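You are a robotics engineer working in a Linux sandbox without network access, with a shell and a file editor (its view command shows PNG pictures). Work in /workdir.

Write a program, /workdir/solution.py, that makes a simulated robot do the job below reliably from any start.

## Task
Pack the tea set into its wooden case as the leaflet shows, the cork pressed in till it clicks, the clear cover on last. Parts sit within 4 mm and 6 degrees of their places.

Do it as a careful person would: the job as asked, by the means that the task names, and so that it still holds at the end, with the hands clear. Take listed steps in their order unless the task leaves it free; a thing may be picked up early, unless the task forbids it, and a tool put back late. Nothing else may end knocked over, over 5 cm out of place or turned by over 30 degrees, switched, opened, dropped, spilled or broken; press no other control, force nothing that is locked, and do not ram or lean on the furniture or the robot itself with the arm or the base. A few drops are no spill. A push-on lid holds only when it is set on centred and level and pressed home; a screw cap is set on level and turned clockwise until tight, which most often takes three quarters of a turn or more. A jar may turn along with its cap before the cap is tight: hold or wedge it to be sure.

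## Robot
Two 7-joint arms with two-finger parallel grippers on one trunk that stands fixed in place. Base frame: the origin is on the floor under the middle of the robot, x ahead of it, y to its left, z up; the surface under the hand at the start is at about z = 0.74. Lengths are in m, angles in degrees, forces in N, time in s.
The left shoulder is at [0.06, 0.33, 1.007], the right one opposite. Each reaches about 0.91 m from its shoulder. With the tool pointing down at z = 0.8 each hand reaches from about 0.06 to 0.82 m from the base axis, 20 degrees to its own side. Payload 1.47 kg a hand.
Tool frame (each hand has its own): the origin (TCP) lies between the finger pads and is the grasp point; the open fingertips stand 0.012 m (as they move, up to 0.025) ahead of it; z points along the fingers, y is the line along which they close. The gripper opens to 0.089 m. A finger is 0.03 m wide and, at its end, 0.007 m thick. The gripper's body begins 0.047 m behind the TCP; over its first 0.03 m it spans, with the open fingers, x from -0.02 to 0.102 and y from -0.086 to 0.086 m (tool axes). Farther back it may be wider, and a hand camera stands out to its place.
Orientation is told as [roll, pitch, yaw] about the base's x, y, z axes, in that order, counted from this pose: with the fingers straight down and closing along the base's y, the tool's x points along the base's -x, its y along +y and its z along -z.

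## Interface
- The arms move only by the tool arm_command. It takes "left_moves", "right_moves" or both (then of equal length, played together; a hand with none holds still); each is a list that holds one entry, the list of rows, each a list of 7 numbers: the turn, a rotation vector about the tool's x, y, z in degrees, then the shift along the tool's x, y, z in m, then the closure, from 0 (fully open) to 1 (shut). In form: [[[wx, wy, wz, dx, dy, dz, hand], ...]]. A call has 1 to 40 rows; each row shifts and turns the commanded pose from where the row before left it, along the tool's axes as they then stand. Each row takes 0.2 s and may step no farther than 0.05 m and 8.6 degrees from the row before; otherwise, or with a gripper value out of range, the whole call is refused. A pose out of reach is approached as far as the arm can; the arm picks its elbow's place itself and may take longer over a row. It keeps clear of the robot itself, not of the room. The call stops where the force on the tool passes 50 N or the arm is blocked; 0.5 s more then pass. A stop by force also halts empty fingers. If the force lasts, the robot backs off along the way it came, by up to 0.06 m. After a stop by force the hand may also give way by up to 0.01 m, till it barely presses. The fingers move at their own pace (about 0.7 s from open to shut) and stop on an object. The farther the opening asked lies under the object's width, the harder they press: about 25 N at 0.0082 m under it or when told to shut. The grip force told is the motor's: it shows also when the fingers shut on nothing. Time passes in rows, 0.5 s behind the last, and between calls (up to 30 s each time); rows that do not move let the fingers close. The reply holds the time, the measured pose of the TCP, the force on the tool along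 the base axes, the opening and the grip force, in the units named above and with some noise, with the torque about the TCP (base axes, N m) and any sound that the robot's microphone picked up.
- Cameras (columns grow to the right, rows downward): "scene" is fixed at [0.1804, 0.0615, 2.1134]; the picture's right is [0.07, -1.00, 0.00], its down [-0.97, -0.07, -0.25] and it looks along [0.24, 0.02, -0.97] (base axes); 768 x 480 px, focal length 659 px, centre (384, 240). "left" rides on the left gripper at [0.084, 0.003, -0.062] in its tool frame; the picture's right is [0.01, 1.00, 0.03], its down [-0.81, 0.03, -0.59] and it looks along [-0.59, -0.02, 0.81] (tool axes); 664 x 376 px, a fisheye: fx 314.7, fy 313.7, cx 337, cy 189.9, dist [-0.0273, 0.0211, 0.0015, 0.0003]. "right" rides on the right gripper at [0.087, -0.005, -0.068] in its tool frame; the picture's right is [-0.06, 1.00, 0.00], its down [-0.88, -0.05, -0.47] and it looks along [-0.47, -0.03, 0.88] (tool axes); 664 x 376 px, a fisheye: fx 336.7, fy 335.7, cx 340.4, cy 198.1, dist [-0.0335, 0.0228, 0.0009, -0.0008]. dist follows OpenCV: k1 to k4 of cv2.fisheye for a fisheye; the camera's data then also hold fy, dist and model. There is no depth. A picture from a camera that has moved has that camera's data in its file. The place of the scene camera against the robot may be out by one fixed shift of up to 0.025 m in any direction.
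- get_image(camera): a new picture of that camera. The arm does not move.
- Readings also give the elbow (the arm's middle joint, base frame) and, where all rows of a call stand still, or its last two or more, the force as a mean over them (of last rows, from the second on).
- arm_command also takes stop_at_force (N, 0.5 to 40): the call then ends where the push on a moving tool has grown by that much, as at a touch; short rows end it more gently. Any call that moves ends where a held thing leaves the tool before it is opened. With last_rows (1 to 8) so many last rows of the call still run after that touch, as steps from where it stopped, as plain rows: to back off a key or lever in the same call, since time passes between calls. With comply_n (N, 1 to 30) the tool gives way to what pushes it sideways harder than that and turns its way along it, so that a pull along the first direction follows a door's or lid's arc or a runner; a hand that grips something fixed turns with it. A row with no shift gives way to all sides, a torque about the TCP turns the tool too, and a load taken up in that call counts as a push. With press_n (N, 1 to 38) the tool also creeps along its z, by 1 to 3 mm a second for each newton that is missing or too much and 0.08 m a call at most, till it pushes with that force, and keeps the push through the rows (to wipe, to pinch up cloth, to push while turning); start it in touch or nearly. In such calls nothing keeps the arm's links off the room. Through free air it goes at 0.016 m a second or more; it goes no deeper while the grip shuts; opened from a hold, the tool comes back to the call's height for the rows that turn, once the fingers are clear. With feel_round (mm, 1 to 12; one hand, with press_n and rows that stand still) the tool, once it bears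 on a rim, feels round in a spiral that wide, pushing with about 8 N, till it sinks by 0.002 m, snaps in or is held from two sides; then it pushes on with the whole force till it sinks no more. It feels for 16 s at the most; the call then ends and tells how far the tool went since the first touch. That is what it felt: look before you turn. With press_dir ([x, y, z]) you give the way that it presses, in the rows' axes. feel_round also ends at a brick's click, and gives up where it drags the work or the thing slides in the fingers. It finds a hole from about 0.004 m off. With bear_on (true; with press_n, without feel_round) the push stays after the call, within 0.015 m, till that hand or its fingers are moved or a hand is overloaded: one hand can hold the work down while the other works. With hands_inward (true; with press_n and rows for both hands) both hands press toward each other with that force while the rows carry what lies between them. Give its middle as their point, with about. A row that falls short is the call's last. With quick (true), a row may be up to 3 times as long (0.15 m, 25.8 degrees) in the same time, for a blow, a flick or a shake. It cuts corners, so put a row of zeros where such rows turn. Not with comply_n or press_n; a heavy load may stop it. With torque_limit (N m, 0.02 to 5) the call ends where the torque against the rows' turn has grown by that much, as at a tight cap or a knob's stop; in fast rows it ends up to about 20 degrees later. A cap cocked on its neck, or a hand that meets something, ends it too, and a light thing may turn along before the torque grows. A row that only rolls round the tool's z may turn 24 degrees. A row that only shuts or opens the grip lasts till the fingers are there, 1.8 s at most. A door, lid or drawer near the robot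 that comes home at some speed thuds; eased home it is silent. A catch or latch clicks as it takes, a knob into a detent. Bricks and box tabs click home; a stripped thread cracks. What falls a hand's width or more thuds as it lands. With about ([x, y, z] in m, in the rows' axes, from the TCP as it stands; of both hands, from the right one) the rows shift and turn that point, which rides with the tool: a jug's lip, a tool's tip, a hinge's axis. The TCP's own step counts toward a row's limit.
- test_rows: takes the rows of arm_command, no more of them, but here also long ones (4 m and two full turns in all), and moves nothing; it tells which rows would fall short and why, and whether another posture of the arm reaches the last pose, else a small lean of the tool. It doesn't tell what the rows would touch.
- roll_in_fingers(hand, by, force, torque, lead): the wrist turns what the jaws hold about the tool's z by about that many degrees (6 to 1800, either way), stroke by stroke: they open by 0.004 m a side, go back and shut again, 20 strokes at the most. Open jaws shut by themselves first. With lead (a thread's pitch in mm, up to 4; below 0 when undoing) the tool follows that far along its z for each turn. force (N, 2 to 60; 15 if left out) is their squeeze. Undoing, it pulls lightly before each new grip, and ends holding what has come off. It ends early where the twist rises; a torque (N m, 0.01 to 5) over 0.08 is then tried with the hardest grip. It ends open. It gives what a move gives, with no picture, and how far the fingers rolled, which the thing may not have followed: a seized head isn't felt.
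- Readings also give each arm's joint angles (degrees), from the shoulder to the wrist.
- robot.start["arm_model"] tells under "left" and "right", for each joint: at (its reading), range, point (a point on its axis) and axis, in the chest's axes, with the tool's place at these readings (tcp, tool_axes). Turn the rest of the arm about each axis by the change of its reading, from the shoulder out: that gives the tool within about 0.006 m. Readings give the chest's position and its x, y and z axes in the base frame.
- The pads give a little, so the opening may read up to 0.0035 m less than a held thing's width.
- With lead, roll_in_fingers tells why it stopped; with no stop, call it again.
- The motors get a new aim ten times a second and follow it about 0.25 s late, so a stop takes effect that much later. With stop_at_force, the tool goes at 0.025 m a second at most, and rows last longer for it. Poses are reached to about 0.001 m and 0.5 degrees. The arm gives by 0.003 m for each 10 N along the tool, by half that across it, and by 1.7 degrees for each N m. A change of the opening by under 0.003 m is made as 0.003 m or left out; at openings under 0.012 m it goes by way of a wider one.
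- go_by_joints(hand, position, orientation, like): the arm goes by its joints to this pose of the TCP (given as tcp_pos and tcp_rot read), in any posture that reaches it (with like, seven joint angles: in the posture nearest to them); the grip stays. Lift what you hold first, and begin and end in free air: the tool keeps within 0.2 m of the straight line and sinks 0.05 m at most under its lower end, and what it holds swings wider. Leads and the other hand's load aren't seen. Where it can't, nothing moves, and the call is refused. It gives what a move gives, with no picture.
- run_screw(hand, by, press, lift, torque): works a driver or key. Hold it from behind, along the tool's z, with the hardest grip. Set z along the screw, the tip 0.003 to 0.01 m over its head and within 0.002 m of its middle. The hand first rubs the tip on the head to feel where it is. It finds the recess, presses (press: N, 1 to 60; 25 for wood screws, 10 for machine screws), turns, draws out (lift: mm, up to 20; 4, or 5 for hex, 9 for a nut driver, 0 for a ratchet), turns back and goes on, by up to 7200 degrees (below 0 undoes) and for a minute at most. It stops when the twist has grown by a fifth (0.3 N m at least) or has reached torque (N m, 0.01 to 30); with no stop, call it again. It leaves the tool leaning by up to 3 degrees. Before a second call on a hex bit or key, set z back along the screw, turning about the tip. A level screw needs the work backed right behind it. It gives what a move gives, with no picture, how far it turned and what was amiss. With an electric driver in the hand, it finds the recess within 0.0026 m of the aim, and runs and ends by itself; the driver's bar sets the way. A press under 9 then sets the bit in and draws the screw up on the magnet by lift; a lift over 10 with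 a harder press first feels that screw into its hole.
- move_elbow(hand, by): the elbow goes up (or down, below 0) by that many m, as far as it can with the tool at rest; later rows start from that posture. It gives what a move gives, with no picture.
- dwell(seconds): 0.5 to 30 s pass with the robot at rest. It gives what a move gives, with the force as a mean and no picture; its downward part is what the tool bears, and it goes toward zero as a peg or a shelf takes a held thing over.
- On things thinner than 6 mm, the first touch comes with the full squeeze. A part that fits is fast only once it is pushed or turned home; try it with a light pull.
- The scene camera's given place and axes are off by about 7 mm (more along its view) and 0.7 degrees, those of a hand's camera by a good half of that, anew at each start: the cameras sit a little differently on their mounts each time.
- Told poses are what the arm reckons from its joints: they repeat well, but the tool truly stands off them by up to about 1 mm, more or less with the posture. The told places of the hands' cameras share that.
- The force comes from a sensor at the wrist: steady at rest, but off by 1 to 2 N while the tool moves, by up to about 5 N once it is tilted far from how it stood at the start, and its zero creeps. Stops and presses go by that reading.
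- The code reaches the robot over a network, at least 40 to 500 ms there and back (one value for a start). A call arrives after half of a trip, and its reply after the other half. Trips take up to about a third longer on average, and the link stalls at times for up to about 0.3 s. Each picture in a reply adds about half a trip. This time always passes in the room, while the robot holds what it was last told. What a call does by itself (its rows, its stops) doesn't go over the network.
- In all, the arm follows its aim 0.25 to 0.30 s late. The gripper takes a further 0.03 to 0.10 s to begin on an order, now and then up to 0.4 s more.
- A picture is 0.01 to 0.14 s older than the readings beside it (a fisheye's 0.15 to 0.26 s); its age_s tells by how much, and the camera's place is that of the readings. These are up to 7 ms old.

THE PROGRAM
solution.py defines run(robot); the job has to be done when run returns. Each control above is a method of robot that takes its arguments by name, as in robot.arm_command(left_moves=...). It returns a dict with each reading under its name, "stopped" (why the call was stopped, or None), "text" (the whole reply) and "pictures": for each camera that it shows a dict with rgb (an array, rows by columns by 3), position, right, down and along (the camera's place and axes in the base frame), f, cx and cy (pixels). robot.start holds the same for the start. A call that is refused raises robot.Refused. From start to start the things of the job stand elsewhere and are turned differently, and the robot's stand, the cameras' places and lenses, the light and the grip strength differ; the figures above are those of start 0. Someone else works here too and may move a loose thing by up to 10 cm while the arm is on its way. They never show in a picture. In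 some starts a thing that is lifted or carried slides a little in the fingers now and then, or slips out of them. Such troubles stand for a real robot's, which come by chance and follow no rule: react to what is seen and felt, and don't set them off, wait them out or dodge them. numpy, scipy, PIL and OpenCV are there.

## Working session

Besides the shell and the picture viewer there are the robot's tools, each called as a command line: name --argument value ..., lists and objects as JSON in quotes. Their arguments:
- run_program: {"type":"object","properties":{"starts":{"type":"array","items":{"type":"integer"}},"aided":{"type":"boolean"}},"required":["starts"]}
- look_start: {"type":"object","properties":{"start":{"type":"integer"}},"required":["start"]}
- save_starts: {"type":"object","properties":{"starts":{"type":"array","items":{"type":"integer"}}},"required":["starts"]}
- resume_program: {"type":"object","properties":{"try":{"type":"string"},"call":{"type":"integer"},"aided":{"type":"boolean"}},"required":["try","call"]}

Start 0 reads:
t: 0.0
left_tcp_pos: [0.5025, 0.4114, 1.0115]
left_tcp_rot: [0.2, 0.2, -0.2]
left_force: [0.0, 0.0, 0.0]
left_moment: [0.0, 0.0, 0.0]
left_grip_width: 0.0887
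left_grasp_force: 0.1
left_joint angles: [-33.1, -5.5, 21.8, 115.2, 1.9, 70.0, 167.8]
left_elbow: [0.088, 0.3251, 1.3029]
right_tcp_pos: [0.4629, -0.0065, 0.9794]
right_tcp_rot: [0.0, 0.0, 0.0]
right_force: [0.0, 0.0, 0.0]
right_moment: [0.0, 0.0, 0.0]
right_grip_width: 0.0887
right_grasp_force: 0.1
right_joint angles: [25.4, 8.8, 14.4, 104.5, -2.4, 67.0, -139.5]
right_elbow: [0.14, -0.2779, 1.289]
chest position: [0.0002, 0.0001, 1.0072]
chest axes: [[1.0, 0.0001, 0.0], [-0.0001, 1.0, 0.0], [0.0, 0.0, 1.0]]
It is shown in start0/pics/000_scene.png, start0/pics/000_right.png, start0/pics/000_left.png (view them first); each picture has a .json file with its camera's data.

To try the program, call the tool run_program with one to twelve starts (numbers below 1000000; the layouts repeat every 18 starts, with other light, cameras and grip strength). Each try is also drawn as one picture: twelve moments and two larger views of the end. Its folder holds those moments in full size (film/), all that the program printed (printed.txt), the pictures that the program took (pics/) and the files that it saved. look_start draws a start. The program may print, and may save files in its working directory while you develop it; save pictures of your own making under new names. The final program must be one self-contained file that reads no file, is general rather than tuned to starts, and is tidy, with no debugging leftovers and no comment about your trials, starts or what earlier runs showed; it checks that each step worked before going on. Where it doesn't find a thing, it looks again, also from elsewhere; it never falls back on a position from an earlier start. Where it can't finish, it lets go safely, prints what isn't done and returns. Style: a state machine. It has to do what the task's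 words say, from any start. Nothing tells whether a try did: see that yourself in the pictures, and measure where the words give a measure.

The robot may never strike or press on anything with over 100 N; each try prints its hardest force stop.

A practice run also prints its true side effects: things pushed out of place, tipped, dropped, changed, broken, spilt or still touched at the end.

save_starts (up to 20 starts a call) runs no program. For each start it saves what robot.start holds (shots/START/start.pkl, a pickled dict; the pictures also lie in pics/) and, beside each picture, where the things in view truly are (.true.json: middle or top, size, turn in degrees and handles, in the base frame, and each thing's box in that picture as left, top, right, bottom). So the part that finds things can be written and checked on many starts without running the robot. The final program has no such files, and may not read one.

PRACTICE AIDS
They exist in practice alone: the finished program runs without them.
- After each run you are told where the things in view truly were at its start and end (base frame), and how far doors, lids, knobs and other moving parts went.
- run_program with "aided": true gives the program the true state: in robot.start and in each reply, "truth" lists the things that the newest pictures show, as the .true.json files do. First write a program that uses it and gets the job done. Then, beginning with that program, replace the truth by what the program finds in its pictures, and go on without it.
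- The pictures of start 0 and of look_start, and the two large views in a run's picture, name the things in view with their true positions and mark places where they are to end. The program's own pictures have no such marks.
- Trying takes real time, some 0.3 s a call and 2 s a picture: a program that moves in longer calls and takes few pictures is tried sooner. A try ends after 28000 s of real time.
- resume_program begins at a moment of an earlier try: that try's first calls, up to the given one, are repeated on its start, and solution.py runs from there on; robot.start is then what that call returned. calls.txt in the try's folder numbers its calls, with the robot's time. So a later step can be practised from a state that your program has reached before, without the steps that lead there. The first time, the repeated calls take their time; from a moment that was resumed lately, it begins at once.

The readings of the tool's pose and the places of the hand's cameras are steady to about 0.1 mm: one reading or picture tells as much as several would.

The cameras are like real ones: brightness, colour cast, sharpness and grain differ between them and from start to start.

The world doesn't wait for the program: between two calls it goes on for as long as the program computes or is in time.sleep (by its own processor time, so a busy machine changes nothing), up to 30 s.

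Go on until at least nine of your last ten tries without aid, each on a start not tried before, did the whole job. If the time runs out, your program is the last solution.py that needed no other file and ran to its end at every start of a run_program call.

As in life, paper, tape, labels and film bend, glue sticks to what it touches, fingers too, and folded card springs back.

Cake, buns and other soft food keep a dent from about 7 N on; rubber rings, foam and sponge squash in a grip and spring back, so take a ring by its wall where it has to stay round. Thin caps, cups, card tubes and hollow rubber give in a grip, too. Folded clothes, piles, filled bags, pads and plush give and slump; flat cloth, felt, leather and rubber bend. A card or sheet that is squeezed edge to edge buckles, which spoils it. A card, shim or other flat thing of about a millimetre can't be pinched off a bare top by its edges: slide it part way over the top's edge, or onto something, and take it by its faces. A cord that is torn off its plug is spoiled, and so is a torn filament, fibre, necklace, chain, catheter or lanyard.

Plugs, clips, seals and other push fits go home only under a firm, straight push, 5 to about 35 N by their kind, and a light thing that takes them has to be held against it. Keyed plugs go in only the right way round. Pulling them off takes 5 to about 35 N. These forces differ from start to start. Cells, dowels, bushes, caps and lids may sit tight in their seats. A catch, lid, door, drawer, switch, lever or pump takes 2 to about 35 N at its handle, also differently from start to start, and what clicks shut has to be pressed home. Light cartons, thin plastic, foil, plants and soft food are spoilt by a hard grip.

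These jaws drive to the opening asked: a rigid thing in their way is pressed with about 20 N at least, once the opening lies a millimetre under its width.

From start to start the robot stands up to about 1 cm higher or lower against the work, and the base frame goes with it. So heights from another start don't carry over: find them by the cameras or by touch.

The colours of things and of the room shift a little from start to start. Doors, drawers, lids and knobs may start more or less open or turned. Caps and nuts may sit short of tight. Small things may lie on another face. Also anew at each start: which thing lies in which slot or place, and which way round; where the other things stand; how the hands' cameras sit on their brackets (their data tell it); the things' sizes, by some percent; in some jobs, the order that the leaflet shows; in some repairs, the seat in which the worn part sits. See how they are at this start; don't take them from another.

```bash
cd /workdir; ls -laR . | head -50; cat start0/pics/*.json; nproc; free -g; python3 -c "import cv2, scipy, numpy; print(cv2.__version__, scipy.__version__, numpy.__version__)"; python3 --version
```

```text
.:
total 16
drwxr-xr-x  4 agent agent 4096 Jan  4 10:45 .
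drwxr-xr-x 22 root  root  4096 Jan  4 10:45 ..
drwxr-xr-x  2 agent agent 4096 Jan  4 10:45 pics
drwxr-xr-x  3 agent agent 4096 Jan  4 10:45 start0

./pics:
total 8
drwxr-xr-x 2 agent agent 4096 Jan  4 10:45 .
drwxr-xr-x 4 agent agent 4096 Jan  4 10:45 ..

./start0:
total 12
drwxr-xr-x 3 agent agent 4096 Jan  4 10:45 .
drwxr-xr-x 4 agent agent 4096 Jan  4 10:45 ..
drwxr-xr-x 2 agent agent 4096 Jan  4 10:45 pics

./start0/pics:
total 1376
drwxr-xr-x 2 agent agent   4096 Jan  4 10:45 .
drwxr-xr-x 3 agent agent   4096 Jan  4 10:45 ..
-rw-r--r-- 1 agent agent    275 Jan  1  1970 000_left.json
-rw-r--r-- 1 agent agent 390483 Jan  1  1970 000_left.png
-rw-r--r-- 1 agent agent    274 Jan  1  1970 000_right.json
-rw-r--r-- 1 agent agent 394402 Jan  1  1970 000_right.png
-rw-r--r-- 1 agent agent    196 Jan  1  1970 000_scene.json
-rw-r--r-- 1 agent agent 594039 Jan  1  1970 000_scene.png
{"position": [0.4172, 0.4152, 1.0733], "right": [-0.0128, 0.9995, -0.0281], "down": [0.809, 0.0269, 0.5873], "along": [0.5877, -0.0151, -0.8089], "f": 314.7, "cx": 337.0, "cy": 189.9, "fy": 313.7, "dist": [-0.0273, 0.0211, 0.0015, 0.0003], "model": "fisheye", "age_s": 0.235}{"position": [0.375, -0.0105, 1.0464], "right": [0.0604, 0.9982, 0.0005], "down": [0.8827, -0.0536, 0.4668], "along": [0.466, -0.0276, -0.8843], "f": 336.7, "cx": 340.4, "cy": 198.1, "fy": 335.7, "dist": [-0.0335, 0.0228, 0.0009, -0.0008], "model": "fisheye", "age_s": 0.18}{"position": [0.1804, 0.0615, 2.1134], "right": [0.0712, -0.9975, 0.0], "down": [-0.9669, -0.069, -0.2456], "along": [0.245, 0.0175, -0.9694], "f": 659.4, "cx": 384.0, "cy": 240.0, "age_s": 0.069}2
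               total        used        free      shared  buff/cache   available
Mem:               3           0           3           0           0           3
Swap:              0           0           0
4.12.0 1.16.1 2.3.5
Python 3.13.15
```

View /workdir/start0/pics/000_scene.png

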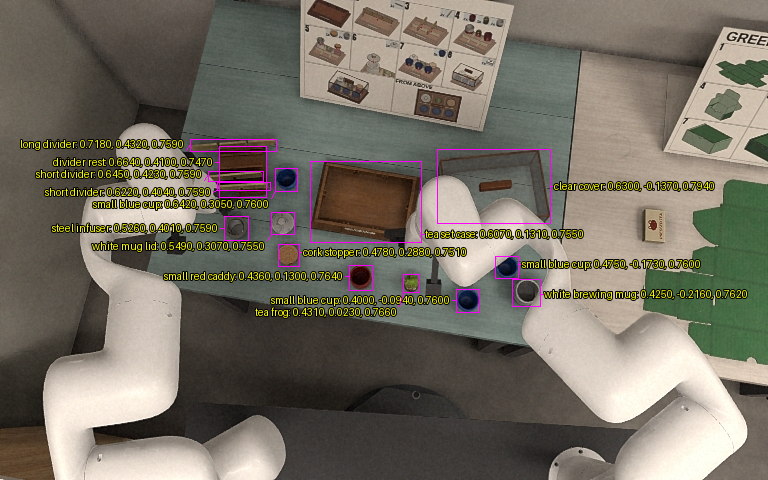

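View /workdir/start0/pics/000_right.png

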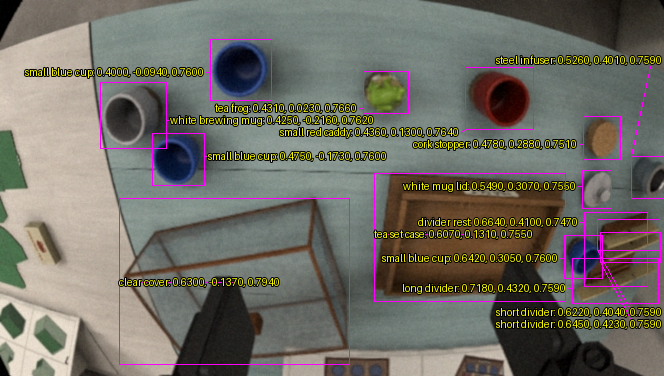

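View /workdir/start0/pics/000_left.png

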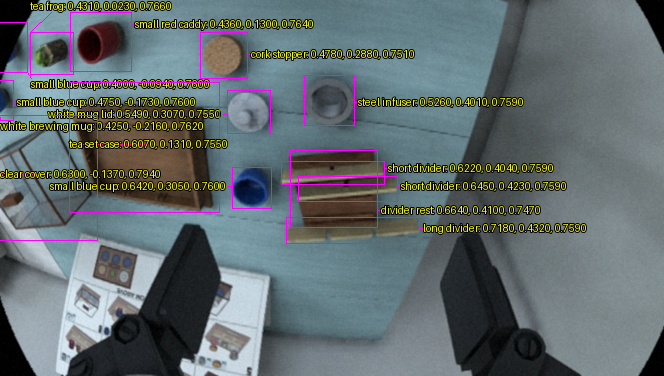

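save_starts --starts '[0,1,2,3,4,5,6,7,8,9,10,11,12,13,14,15,16,17]'

```text
shots/0: start.pkl, pics/000_scene.true.json, pics/000_right.true.json, pics/000_left.true.json
shots/1: start.pkl, pics/000_scene.true.json, pics/000_right.true.json, pics/000_left.true.json
shots/2: start.pkl, pics/000_scene.true.json, pics/000_right.true.json, pics/000_left.true.json
shots/3: start.pkl, pics/000_scene.true.json, pics/000_right.true.json, pics/000_left.true.json
shots/4: start.pkl, pics/000_scene.true.json, pics/000_right.true.json, pics/000_left.true.json
shots/5: start.pkl, pics/000_scene.true.json, pics/000_right.true.json, pics/000_left.true.json
shots/6: start.pkl, pics/000_scene.true.json, pics/000_right.true.json, pics/000_left.true.json
shots/7: start.pkl, pics/000_scene.true.json, pics/000_right.true.json, pics/000_left.true.json
shots/8: start.pkl, pics/000_scene.true.json, pics/000_right.true.json, pics/000_left.true.json
shots/9: start.pkl, pics/000_scene.true.json, pics/000_right.true.json, pics/000_left.true.json
shots/10: start.pkl, pics/000_scene.true.json, pics/000_right.true.json, pics/000_left.true.json
shots/11: start.pkl, pics/000_scene.true.json, pics/000_right.true.json, pics/000_left.true.json
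shots/12: start.pkl, pics/000_scene.true.json, pics/000_right.true.json, pics/000_left.true.json
shots/13: start.pkl, pics/000_scene.true.json, pics/000_right.true.json, pics/000_left.true.json
shots/14: start.pkl, pics/000_scene.true.json, pics/000_right.true.json, pics/000_left.true.json
shots/15: start.pkl, pics/000_scene.true.json, pics/000_right.true.json, pics/000_left.true.json
shots/16: start.pkl, pics/000_scene.true.json, pics/000_right.true.json, pics/000_left.true.json
shots/17: start.pkl, pics/000_scene.true.json, pics/000_right.true.json, pics/000_left.true.json
```

```bash
cd /workdir; ls -R shots/0; cat shots/0/pics/000_scene.true.json; echo; python3 -c "
import pickle
s=pickle.load(open('shots/0/start.pkl','rb'))
for k,v in s.items():
    if k=='pictures':
        for c,p in v.items():
            print(c,{a:(b if a!='rgb' else b.shape) for a,b in p.items()})
    else: print(k,v)
"
```

```text
shots/0:
pics
start.pkl

shots/0/pics:
000_left.json
000_left.png
000_left.true.json
000_right.json
000_right.png
000_right.true.json
000_scene.json
000_scene.png
000_scene.true.json
{"time_s": 0.0, "things": [{"name": "long divider", "centre": [0.718, 0.432, 0.759], "size": [0.184, 0.005, 0.026], "yaw": -82.0, "tilt": 0, "foot_top_z": [0.746, 0.773], "box": [190, 139, 276, 151]}, {"name": "short divider", "centre": [0.622, 0.404, 0.759], "size": [0.121, 0.005, 0.026], "yaw": 97.0, "tilt": 0, "foot_top_z": [0.746, 0.773], "box": [217, 182, 270, 190]}, {"name": "short divider", "centre": [0.645, 0.423, 0.759], "size": [0.121, 0.005, 0.026], "yaw": 99.0, "tilt": 0, "foot_top_z": [0.746, 0.773], "box": [208, 171, 263, 181]}, {"name": "small blue cup", "centre": [0.642, 0.305, 0.76], "size": [0.048, 0.048, 0.04], "yaw": 48.0, "tilt": 0, "foot_top_z": [0.74, 0.78], "box":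 [275, 168, 297, 191]}, {"name": "small blue cup", "centre": [0.4, -0.094, 0.76], "size": [0.048, 0.048, 0.04], "yaw": -153.0, "tilt": 0, "foot_top_z": [0.74, 0.78], "box": [456, 289, 479, 312]}, {"name": "small blue cup", "centre": [0.475, -0.173, 0.76], "size": [0.048, 0.048, 0.04], "yaw": 92.0, "tilt": 0, "foot_top_z": [0.74, 0.78], "box": [495, 256, 518, 278]}, {"name": "white brewing mug", "centre": [0.425, -0.216, 0.762], "size": [0.052, 0.052, 0.044], "yaw": 172.0, "tilt": 0, "foot_top_z": [0.74, 0.784], "box": [512, 279, 540, 306]}, {"name": "steel infuser", "centre": [0.526, 0.401, 0.759], "size": [0.05, 0.05, 0.038], "yaw": -149.0, "tilt": 0, "foot_top_z": [0.741, 0.778], "box": [224, 216, 248, 240]}, {"name": "white mug lid", "centre": [0.549, 0.307, 0.755], "size": [0.049, 0.049, 0.029], "yaw": 66.0, "tilt": 0, "foot_top_z": [0.74, 0.77], "box": [271, 212, 294, 234]}, {"name": "small red caddy", "centre": [0.436, 0.13, 0.764], "size": [0.046, 0.046, 0.047], "yaw": -102.0, "tilt": 0, "foot_top_z": [0.74, 0.788], "box": [349, 265, 372, 290]}, {"name": "tea frog", "centre": [0.431, 0.023, 0.766], "size": [0.032, 0.032, 0.051], "yaw": -156.0, "tilt": 0, "foot_top_z": [0.74, 0.792], "box": [403, 274, 419, 292]}, {"name": "clear cover", "centre": [0.63, -0.137, 0.794], "size": [0.208, 0.145, 0.107], "yaw": -81.0, "tilt": 0, "foot_top_z": [0.74, 0.847], "box": [437, 149, 550, 223]}, {"name": "cork stopper", "centre": [0.478, 0.288, 0.751], "size": [0.044, 0.044, 0.021], "yaw": 72.0, "tilt": 0, "foot_top_z": [0.74, 0.761], "box": [278, 244, 299, 266]}, {"name": "tea set case", "centre": [0.607, 0.131, 0.755], "size": [0.218, 0.154, 0.029], "yaw": -97.0, "tilt": 0, "foot_top_z": [0.74, 0.77], "box": [310, 161, 421, 242]}, {"name": "divider rest", "centre": [0.664, 0.41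, 0.747], "size": [0.104, 0.118, 0.013], "yaw": -83.0, "tilt": 0, "foot_top_z": [0.74, 0.754], "box": [219, 146, 266, 197]}]}
stopped None
text t: 0.0
left_tcp_pos: [0.5025, 0.4114, 1.0115]
left_tcp_rot: [0.2, 0.2, -0.2]
left_force: [0.0, 0.0, 0.0]
left_moment: [0.0, 0.0, 0.0]
left_grip_width: 0.0887
left_grasp_force: 0.1
left_joint angles: [-33.1, -5.5, 21.8, 115.2, 1.9, 70.0, 167.8]
left_elbow: [0.088, 0.3251, 1.3029]
right_tcp_pos: [0.4629, -0.0065, 0.9794]
right_tcp_rot: [0.0, 0.0, 0.0]
right_force: [0.0, 0.0, 0.0]
right_moment: [0.0, 0.0, 0.0]
right_grip_width: 0.0887
right_grasp_force: 0.1
right_joint angles: [25.4, 8.8, 14.4, 104.5, -2.4, 67.0, -139.5]
right_elbow: [0.14, -0.2779, 1.289]
chest position: [0.0002, 0.0001, 1.0072]
chest axes: [[1.0, 0.0001, 0.0], [-0.0001, 1.0, 0.0], [0.0, 0.0, 1.0]]
t 0.0
left_tcp_pos [0.5025, 0.4114, 1.0115]
left_tcp_rot [0.2, 0.2, -0.2]
left_force [0.0, 0.0, 0.0]
left_moment [0.0, 0.0, 0.0]
left_grip_width 0.0887
left_grasp_force 0.1
left_joint angles [-33.1, -5.5, 21.8, 115.2, 1.9, 70.0, 167.8]
left_elbow [0.088, 0.3251, 1.3029]
right_tcp_pos [0.4629, -0.0065, 0.9794]
right_tcp_rot [0.0, 0.0, 0.0]
right_force [0.0, 0.0, 0.0]
right_moment [0.0, 0.0, 0.0]
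right_grip_width 0.0887
right_grasp_force 0.1
right_joint angles [25.4, 8.8, 14.4, 104.5, -2.4, 67.0, -139.5]
right_elbow [0.14, -0.2779, 1.289]
chest position [0.0002, 0.0001, 1.0072]
chest axes [[1.0, 0.0001, 0.0], [-0.0001, 1.0, 0.0], [0.0, 0.0, 1.0]]
scene {'position': array([0.1804, 0.0615, 2.1134]), 'right': array([ 0.0712, -0.9975,  0.    ]), 'down': array([-0.9669, -0.069 , -0.2456]), 'along': array([ 0.245 ,  0.0175, -0.9694]), 'f': 659.4, 'cx': 384.0, 'cy': 240.0, 'age_s': 0.069, 'rgb': (480, 768, 3)}
right {'position': array([ 0.375 , -0.0105,  1.0464]), 'right': array([6.040e-02, 9.982e-01, 5.000e-04]), 'down': array([ 0.8827, -0.0536,  0.4668]), 'along': array([ 0.466 , -0.0276, -0.8843]), 'f': 336.7, 'cx': 340.4, 'cy': 198.1, 'fy': 335.7, 'dist': array([-0.0335,  0.0228,  0.0009, -0.0008]), 'model': 'fisheye', 'age_s': 0.18, 'rgb': (376, 664, 3)}
left {'position': array([0.4172, 0.4152, 1.0733]), 'right': array([-0.0128,  0.9995, -0.0281]), 'down': array([0.809 , 0.0269, 0.5873]), 'along': array([ 0.5877, -0.0151, -0.8089]), 'f': 314.7, 'cx': 337.0, 'cy': 189.9, 'fy': 313.7, 'dist': array([-0.0273,  0.0211,  0.0015,  0.0003]), 'model': 'fisheye', 'age_s': 0.235, 'rgb': (376, 664, 3)}
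arm_model {'left': {'at': [-33.08, -5.48, 21.84, 115.17, 1.95, 70.04, 167.79], 'range': [[-175.0, 175.0], [-116.0, 118.0], [-175.0, 175.0], [-3.0, 181.0], [-175.0, 175.0], [-95.0, 178.0], [-175.0, 175.0]], 'point': [[0.06, 0.33, 0.0], [0.06, 0.33, 0.0], [0.0366, 0.3147, 0.2917], [0.0879, 0.3248, 0.2963], [0.4291, 0.3948, 0.2515], [0.4291, 0.3948, 0.2515], [0.5031, 0.4109, 0.1544]], 'axis': [[0.0, 0.0, -1.0], [-0.5457, 0.8379, 0.0], [0.08, 0.0521, -0.9954], [-0.1963, 0.9799, 0.0355], [-0.9185, -0.1964, 0.3432], [-0.2078, 0.9782, 0.0036], [0.0027, -0.0031, 1.0]], 'slides': [False, False, False, False, False, False, False], 'tcp': [0.5027, 0.4114, 0.0046], 'tool_axes': [[-1.0, 0.0038, 0.0027], [0.0038, 1.0, 0.0031], [-0.0027, 0.0031, -1.0]]}, 'right': {'at': [25.37, 8.78, 14.36, 104.54, -2.37, 66.98, -139.5], 'range': [[-175.0, 175.0], [-116.0, 118.0], [-175.0, 175.0], [-3.0, 181.0], [-175.0, 175.0], [-95.0, 178.0], [-175.0, 175.0]], 'point': [[0.06, -0.33, 0.0], [0.06, -0.33, 0.0], [0.1004, -0.3108, 0.2896], [0.1402, -0.2775, 0.2818], [0.4051, -0.0556, 0.2191], [0.4051, -0.0556, 0.2191], [0.4629, -0.0063, 0.1221]], 'axis': [[0.0, 0.0, 1.0], [-0.4285, 0.9036, 0.0], [0.1379, 0.0654, 0.9883], [-0.6365, 0.7704, 0.0378], [0.6999, 0.5975, -0.3912], [-0.6493, 0.7605, -0.0001], [0.0, -0.0002, -1.0]], 'slides': [False, False, False, False, False, False, False], 'tcp': [0.4629, -0.0063, -0.0277], 'tool_axes': [[-1.0, 0.0002, 0.0], [0.0002, 1.0, -0.0002], [0.0, -0.0002, -1.0]]}}
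```

```bash
cd /workdir; mkdir -p my; python3 -c "
import pickle,cv2,numpy as np
ims=[pickle.load(open(f'shots/{i}/start.pkl','rb'))['pictures']['scene']['rgb'][:,:,::-1].copy() for i in range(18)]
for i,im in enumerate(ims): cv2.putText(im,str(i),(10,30),0,1,(0,255,255),2)
for k in range(3):
    s=ims[6*k:6*k+6]
    cv2.imwrite(f'my/sc{k}.png',np.vstack([np.hstack(s[0:2]),np.hstack(s[2:4]),np.hstack(s[4:6])]))
"
python3 -c "
import json
for i in range(18):
    t=json.load(open(f'shots/{i}/pics/000_scene.true.json'))['things']
    print('---',i,len(t))
    for a in t: print('  ',a['name'].ljust(20),a['centre'],a['size'],a['yaw'],a['tilt'],a['foot_top_z'], {k:v for k,v in a.items() if k not in ('name','centre','size','yaw','tilt','foot_top_z','box')} or '')
" > my/truth.txt; head -100 my/truth.txt
```

```text
--- 0 15
   long divider         [0.718, 0.432, 0.759] [0.184, 0.005, 0.026] -82.0 0 [0.746, 0.773] 
   short divider        [0.622, 0.404, 0.759] [0.121, 0.005, 0.026] 97.0 0 [0.746, 0.773] 
   short divider        [0.645, 0.423, 0.759] [0.121, 0.005, 0.026] 99.0 0 [0.746, 0.773] 
   small blue cup       [0.642, 0.305, 0.76] [0.048, 0.048, 0.04] 48.0 0 [0.74, 0.78] 
   small blue cup       [0.4, -0.094, 0.76] [0.048, 0.048, 0.04] -153.0 0 [0.74, 0.78] 
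   small blue cup       [0.475, -0.173, 0.76] [0.048, 0.048, 0.04] 92.0 0 [0.74, 0.78] 
   white brewing mug    [0.425, -0.216, 0.762] [0.052, 0.052, 0.044] 172.0 0 [0.74, 0.784] 
   steel infuser        [0.526, 0.401, 0.759] [0.05, 0.05, 0.038] -149.0 0 [0.741, 0.778] 
   white mug lid        [0.549, 0.307, 0.755] [0.049, 0.049, 0.029] 66.0 0 [0.74, 0.77] 
   small red caddy      [0.436, 0.13, 0.764] [0.046, 0.046, 0.047] -102.0 0 [0.74, 0.788] 
   tea frog             [0.431, 0.023, 0.766] [0.032, 0.032, 0.051] -156.0 0 [0.74, 0.792] 
   clear cover          [0.63, -0.137, 0.794] [0.208, 0.145, 0.107] -81.0 0 [0.74, 0.847] 
   cork stopper         [0.478, 0.288, 0.751] [0.044, 0.044, 0.021] 72.0 0 [0.74, 0.761] 
   tea set case         [0.607, 0.131, 0.755] [0.218, 0.154, 0.029] -97.0 0 [0.74, 0.77] 
   divider rest         [0.664, 0.41, 0.747] [0.104, 0.118, 0.013] -83.0 0 [0.74, 0.754] 
--- 1 15
   long divider         [0.519, 0.602, 0.757] [0.21, 0.005, 0.03] -77.0 0 [0.742, 0.772] 
   short divider        [0.444, 0.584, 0.757] [0.138, 0.005, 0.03] 99.0 0 [0.742, 0.772] 
   short divider        [0.492, 0.591, 0.757] [0.138, 0.005, 0.03] 99.0 0 [0.742, 0.772] 
   small blue cup       [0.62, 0.458, 0.758] [0.055, 0.055, 0.045] 176.0 0 [0.735, 0.78] 
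   small blue cup       [0.368, 0.178, 0.758] [0.055, 0.055, 0.045] -116.0 0 [0.735, 0.78] 
   small blue cup       [0.503, 0.036, 0.758] [0.055, 0.055, 0.045] 71.0 0 [0.735, 0.78] 
   white brewing mug    [0.344, 0.259, 0.76] [0.059, 0.059, 0.05] -86.0 0 [0.735, 0.785] 
   steel infuser        [0.336, 0.675, 0.757] [0.056, 0.056, 0.043] -154.0 0 [0.735, 0.778] 
   white mug lid        [0.375, 0.55, 0.752] [0.056, 0.056, 0.033] -44.0 0 [0.735, 0.768] 
   small red caddy      [0.306, 0.456, 0.762] [0.052, 0.052, 0.054] 18.0 0 [0.735, 0.789] 
   tea frog             [0.414, -0.054, 0.764] [0.037, 0.037, 0.058] -57.0 0 [0.735, 0.794] 
   clear cover          [0.65, 0.081, 0.796] [0.237, 0.165, 0.122] -76.0 0 [0.735, 0.857] 
   cork stopper         [0.597, 0.632, 0.747] [0.05, 0.05, 0.024] 103.0 0 [0.735, 0.759] 
   divider rest         [0.492, 0.591, 0.743] [0.118, 0.135, 0.015] -81.0 0 [0.735, 0.75] 
   tea set case         [0.515, 0.319, 0.752] [0.248, 0.175, 0.033] -77.0 0 [0.735, 0.769] 
--- 2 15
   long divider         [0.489, 0.572, 0.754] [0.181, 0.005, 0.026] -60.0 0 [0.741, 0.767] 
   short divider        [0.436, 0.538, 0.754] [0.118, 0.005, 0.026] -61.0 0 [0.741, 0.767] 
   short divider        [0.473, 0.558, 0.754] [0.118, 0.005, 0.026] 119.0 0 [0.741, 0.767] 
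   small blue cup       [0.452, 0.412, 0.754] [0.047, 0.047, 0.039] -131.0 0 [0.735, 0.774] 
   small blue cup       [0.297, 0.283, 0.754] [0.047, 0.047, 0.039] 105.0 0 [0.735, 0.774] 
   small blue cup       [0.365, 0.027, 0.754] [0.047, 0.047, 0.039] -161.0 0 [0.735, 0.774] 
   white brewing mug    [0.306, 0.423, 0.756] [0.051, 0.051, 0.043] 24.0 0 [0.735, 0.778] 
   steel infuser        [0.387, -0.148, 0.754] [0.049, 0.049, 0.037] -170.0 0 [0.735, 0.772] 
   white mug lid        [0.411, -0.059, 0.749] [0.048, 0.048, 0.029] -41.0 0 [0.735, 0.764] 
   small red caddy      [0.343, 0.59, 0.758] [0.045, 0.045, 0.046] -49.0 0 [0.735, 0.781] 
   tea frog             [0.33, 0.156, 0.76] [0.032, 0.032, 0.05] -19.0 0 [0.735, 0.785] 
   clear cover          [0.582, -0.131, 0.787] [0.204, 0.142, 0.105] 89.0 0 [0.735, 0.84] 
   cork stopper         [0.659, 0.201, 0.745] [0.043, 0.043, 0.02] 120.0 0 [0.735, 0.755] 
   tea set case         [0.483, 0.238, 0.749] [0.213, 0.151, 0.029] -52.0 0 [0.735, 0.764] 
   divider rest         [0.473, 0.558, 0.742] [0.102, 0.116, 0.013] -61.0 0 [0.735, 0.748] 
--- 3 16
   long divider         [0.62, 0.364, 0.762] [0.201, 0.005, 0.029] -76.0 0 [0.747, 0.776] 
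   short divider        [0.553, 0.357, 0.762] [0.132, 0.005, 0.029] 96.0 0 [0.747, 0.776] 
   short divider        [0.582, 0.356, 0.762] [0.132, 0.005, 0.029] 98.0 0 [0.747, 0.776] 
   small blue cup       [0.627, 0.157, 0.763] [0.052, 0.052, 0.043] -97.0 0 [0.741, 0.784] 
   small blue cup       [0.433, 0.332, 0.763] [0.052, 0.052, 0.043] 150.0 0 [0.741, 0.784] 
   small blue cup       [0.284, -0.053, 0.763] [0.052, 0.052, 0.043] 43.0 0 [0.741, 0.784] 
   white brewing mug    [0.312, -0.15, 0.765] [0.056, 0.056, 0.047] -109.0 0 [0.741, 0.788] 
   steel infuser        [0.26, -0.207, 0.762] [0.054, 0.054, 0.041] 38.0 0 [0.741, 0.782] 
   white mug lid        [0.371, -0.066, 0.757] [0.054, 0.054, 0.032] -21.0 0 [0.741, 0.773] 
   small red caddy      [0.439, 0.473, 0.767] [0.05, 0.05, 0.052] -116.0 0 [0.741, 0.793] 
   tea frog             [0.335, 0.197, 0.769] [0.035, 0.035, 0.056] 3.0 0 [0.741, 0.797] 
   clear cover          [0.528, -0.192, 0.799] [0.227, 0.158, 0.116] -115.0 0 [0.741, 0.858] 
   cork stopper         [0.324, 0.033, 0.752] [0.047, 0.047, 0.023] -164.0 0 [0.741, 0.764] 
   tea set case         [0.474, 0.1, 0.757] [0.237, 0.168, 0.032] -95.0 0 [0.741, 0.773] 
   divider rest         [0.599, 0.361, 0.748] [0.113, 0.129, 0.014] -84.0 0 [0.741, 0.756] 
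   leaflet              [0.8, 0.037, 0.874] [0.42, 0.193, 0.265] -95.0 0 [0.741, 1.006] 
--- 4 15
   long divider         [0.408, 0.534, 0.766] [0.202, 0.005, 0.029] -62.0 0 [0.752, 0.781] 
   short divider        [0.344, 0.496, 0.766] [0.132, 0.005, 0.029] 119.0 0 [0.752, 0.781] 
   short divider        [0.385, 0.519, 0.766] [0.132, 0.005, 0.029] 119.0 0 [0.752, 0.781] 
   small blue cup       [0.573, 0.091, 0.767] [0.053, 0.053, 0.043] 82.0 0 [0.746, 0.789] 
   small blue cup       [0.408, 0.086, 0.767] [0.053, 0.053, 0.043] 124.0 0 [0.746, 0.789] 
   small blue cup       [0.266, 0.64, 0.767] [0.053, 0.053, 0.043] 55.0 0 [0.746, 0.789] 
   white brewing mug    [0.495, 0.041, 0.77] [0.057, 0.057, 0.048] -60.0 0 [0.746, 0.793] 
   steel infuser        [0.263, 0.459, 0.766] [0.054, 0.054, 0.041] 142.0 0 [0.746, 0.787] 
   white mug lid        [0.321, 0.012, 0.762] [0.054, 0.054, 0.032] -35.0 0 [0.746, 0.778] 
   small red caddy      [0.346, 0.179, 0.772] [0.05, 0.05, 0.052] 27.0 0 [0.746, 0.797] 
   tea frog             [0.313, 0.347, 0.774] [0.035, 0.035, 0.056] -109.0 0 [0.746, 0.802] 
   clear cover          [0.634, -0.128, 0.804] [0.228, 0.159, 0.117] 11.0 0 [0.746, 0.863] 
   cork stopper         [0.611, 0.334, 0.757] [0.048, 0.048, 0.023] 60.0 0 [0.746, 0.768] 
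   divider rest         [0.385, 0.519, 0.753] [0.114, 0.129, 0.015] -61.0 0 [0.746, 0.76] 
   tea set case         [0.473, 0.282, 0.762] [0.238, 0.169, 0.032] -74.0 0 [0.746, 0.778] 
--- 5 15
   long divider         [0.663, 0.336, 0.761] [0.209, 0.005, 0.03] -113.0 0 [0.746, 0.776] 
   short divider        [0.586, 0.353, 0.761] [0.137, 0.005, 0.03] 62.0 0 [0.746, 0.776] 
   short divider        [0.617, 0.353, 0.761] [0.137, 0.005, 0.03] 68.0 0 [0.746, 0.776] 
   small blue cup       [0.774, 0.302, 0.762] [0.054, 0.054, 0.045] 46.0 0 [0.739, 0.784] 
   small blue cup       [0.37, -0.031, 0.762] [0.054, 0.054, 0.045] -17.0 0 [0.739, 0.784] 
   small blue cup       [0.447, 0.482, 0.762] [0.054, 0.054, 0.045] 154.0 0 [0.739, 0.784] 
   white brewing mug    [0.47, -0.12, 0.764] [0.059, 0.059, 0.049] -4.0 0 [0.739, 0.789] 
   steel infuser        [0.477, 0.368, 0.761] [0.056, 0.056, 0.043] 88.0 0 [0.739, 0.782] 
   white mug lid        [0.322, -0.175, 0.756] [0.056, 0.056, 0.033] -155.0 0 [0.739, 0.772] 
   small red caddy      [0.709, 0.098, 0.766] [0.052, 0.052, 0.054] -169.0 0 [0.739, 0.793] 
   tea frog             [0.353, 0.095, 0.769] [0.036, 0.036, 0.058] 173.0 0 [0.739, 0.798] 
   clear cover          [0.584, -0.327, 0.8] [0.236, 0.164, 0.121] -60.0 0 [0.74, 0.861] 
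   cork stopper         [0.433, 0.228, 0.751] [0.049, 0.049, 0.024] -32.0 0 [0.739, 0.763] 
   tea set case         [0.563, 0.075, 0.756] [0.246, 0.175, 0.033] -72.0 0 [0.739, 0.773] 
   divider rest         [0.617, 0.353, 0.747] [0.118, 0.134, 0.015] -112.0 0 [0.739, 0.754] 
--- 6 15
   long divider         [0.746, 0.252, 0.758] [0.202, 0.005, 0.029] -86.0 0 [0.743, 0.772] 
   short divider        [0.677, 0.273, 0.758] [0.133, 0.005, 0.029] 92.0 0 [0.743, 0.772] 
```

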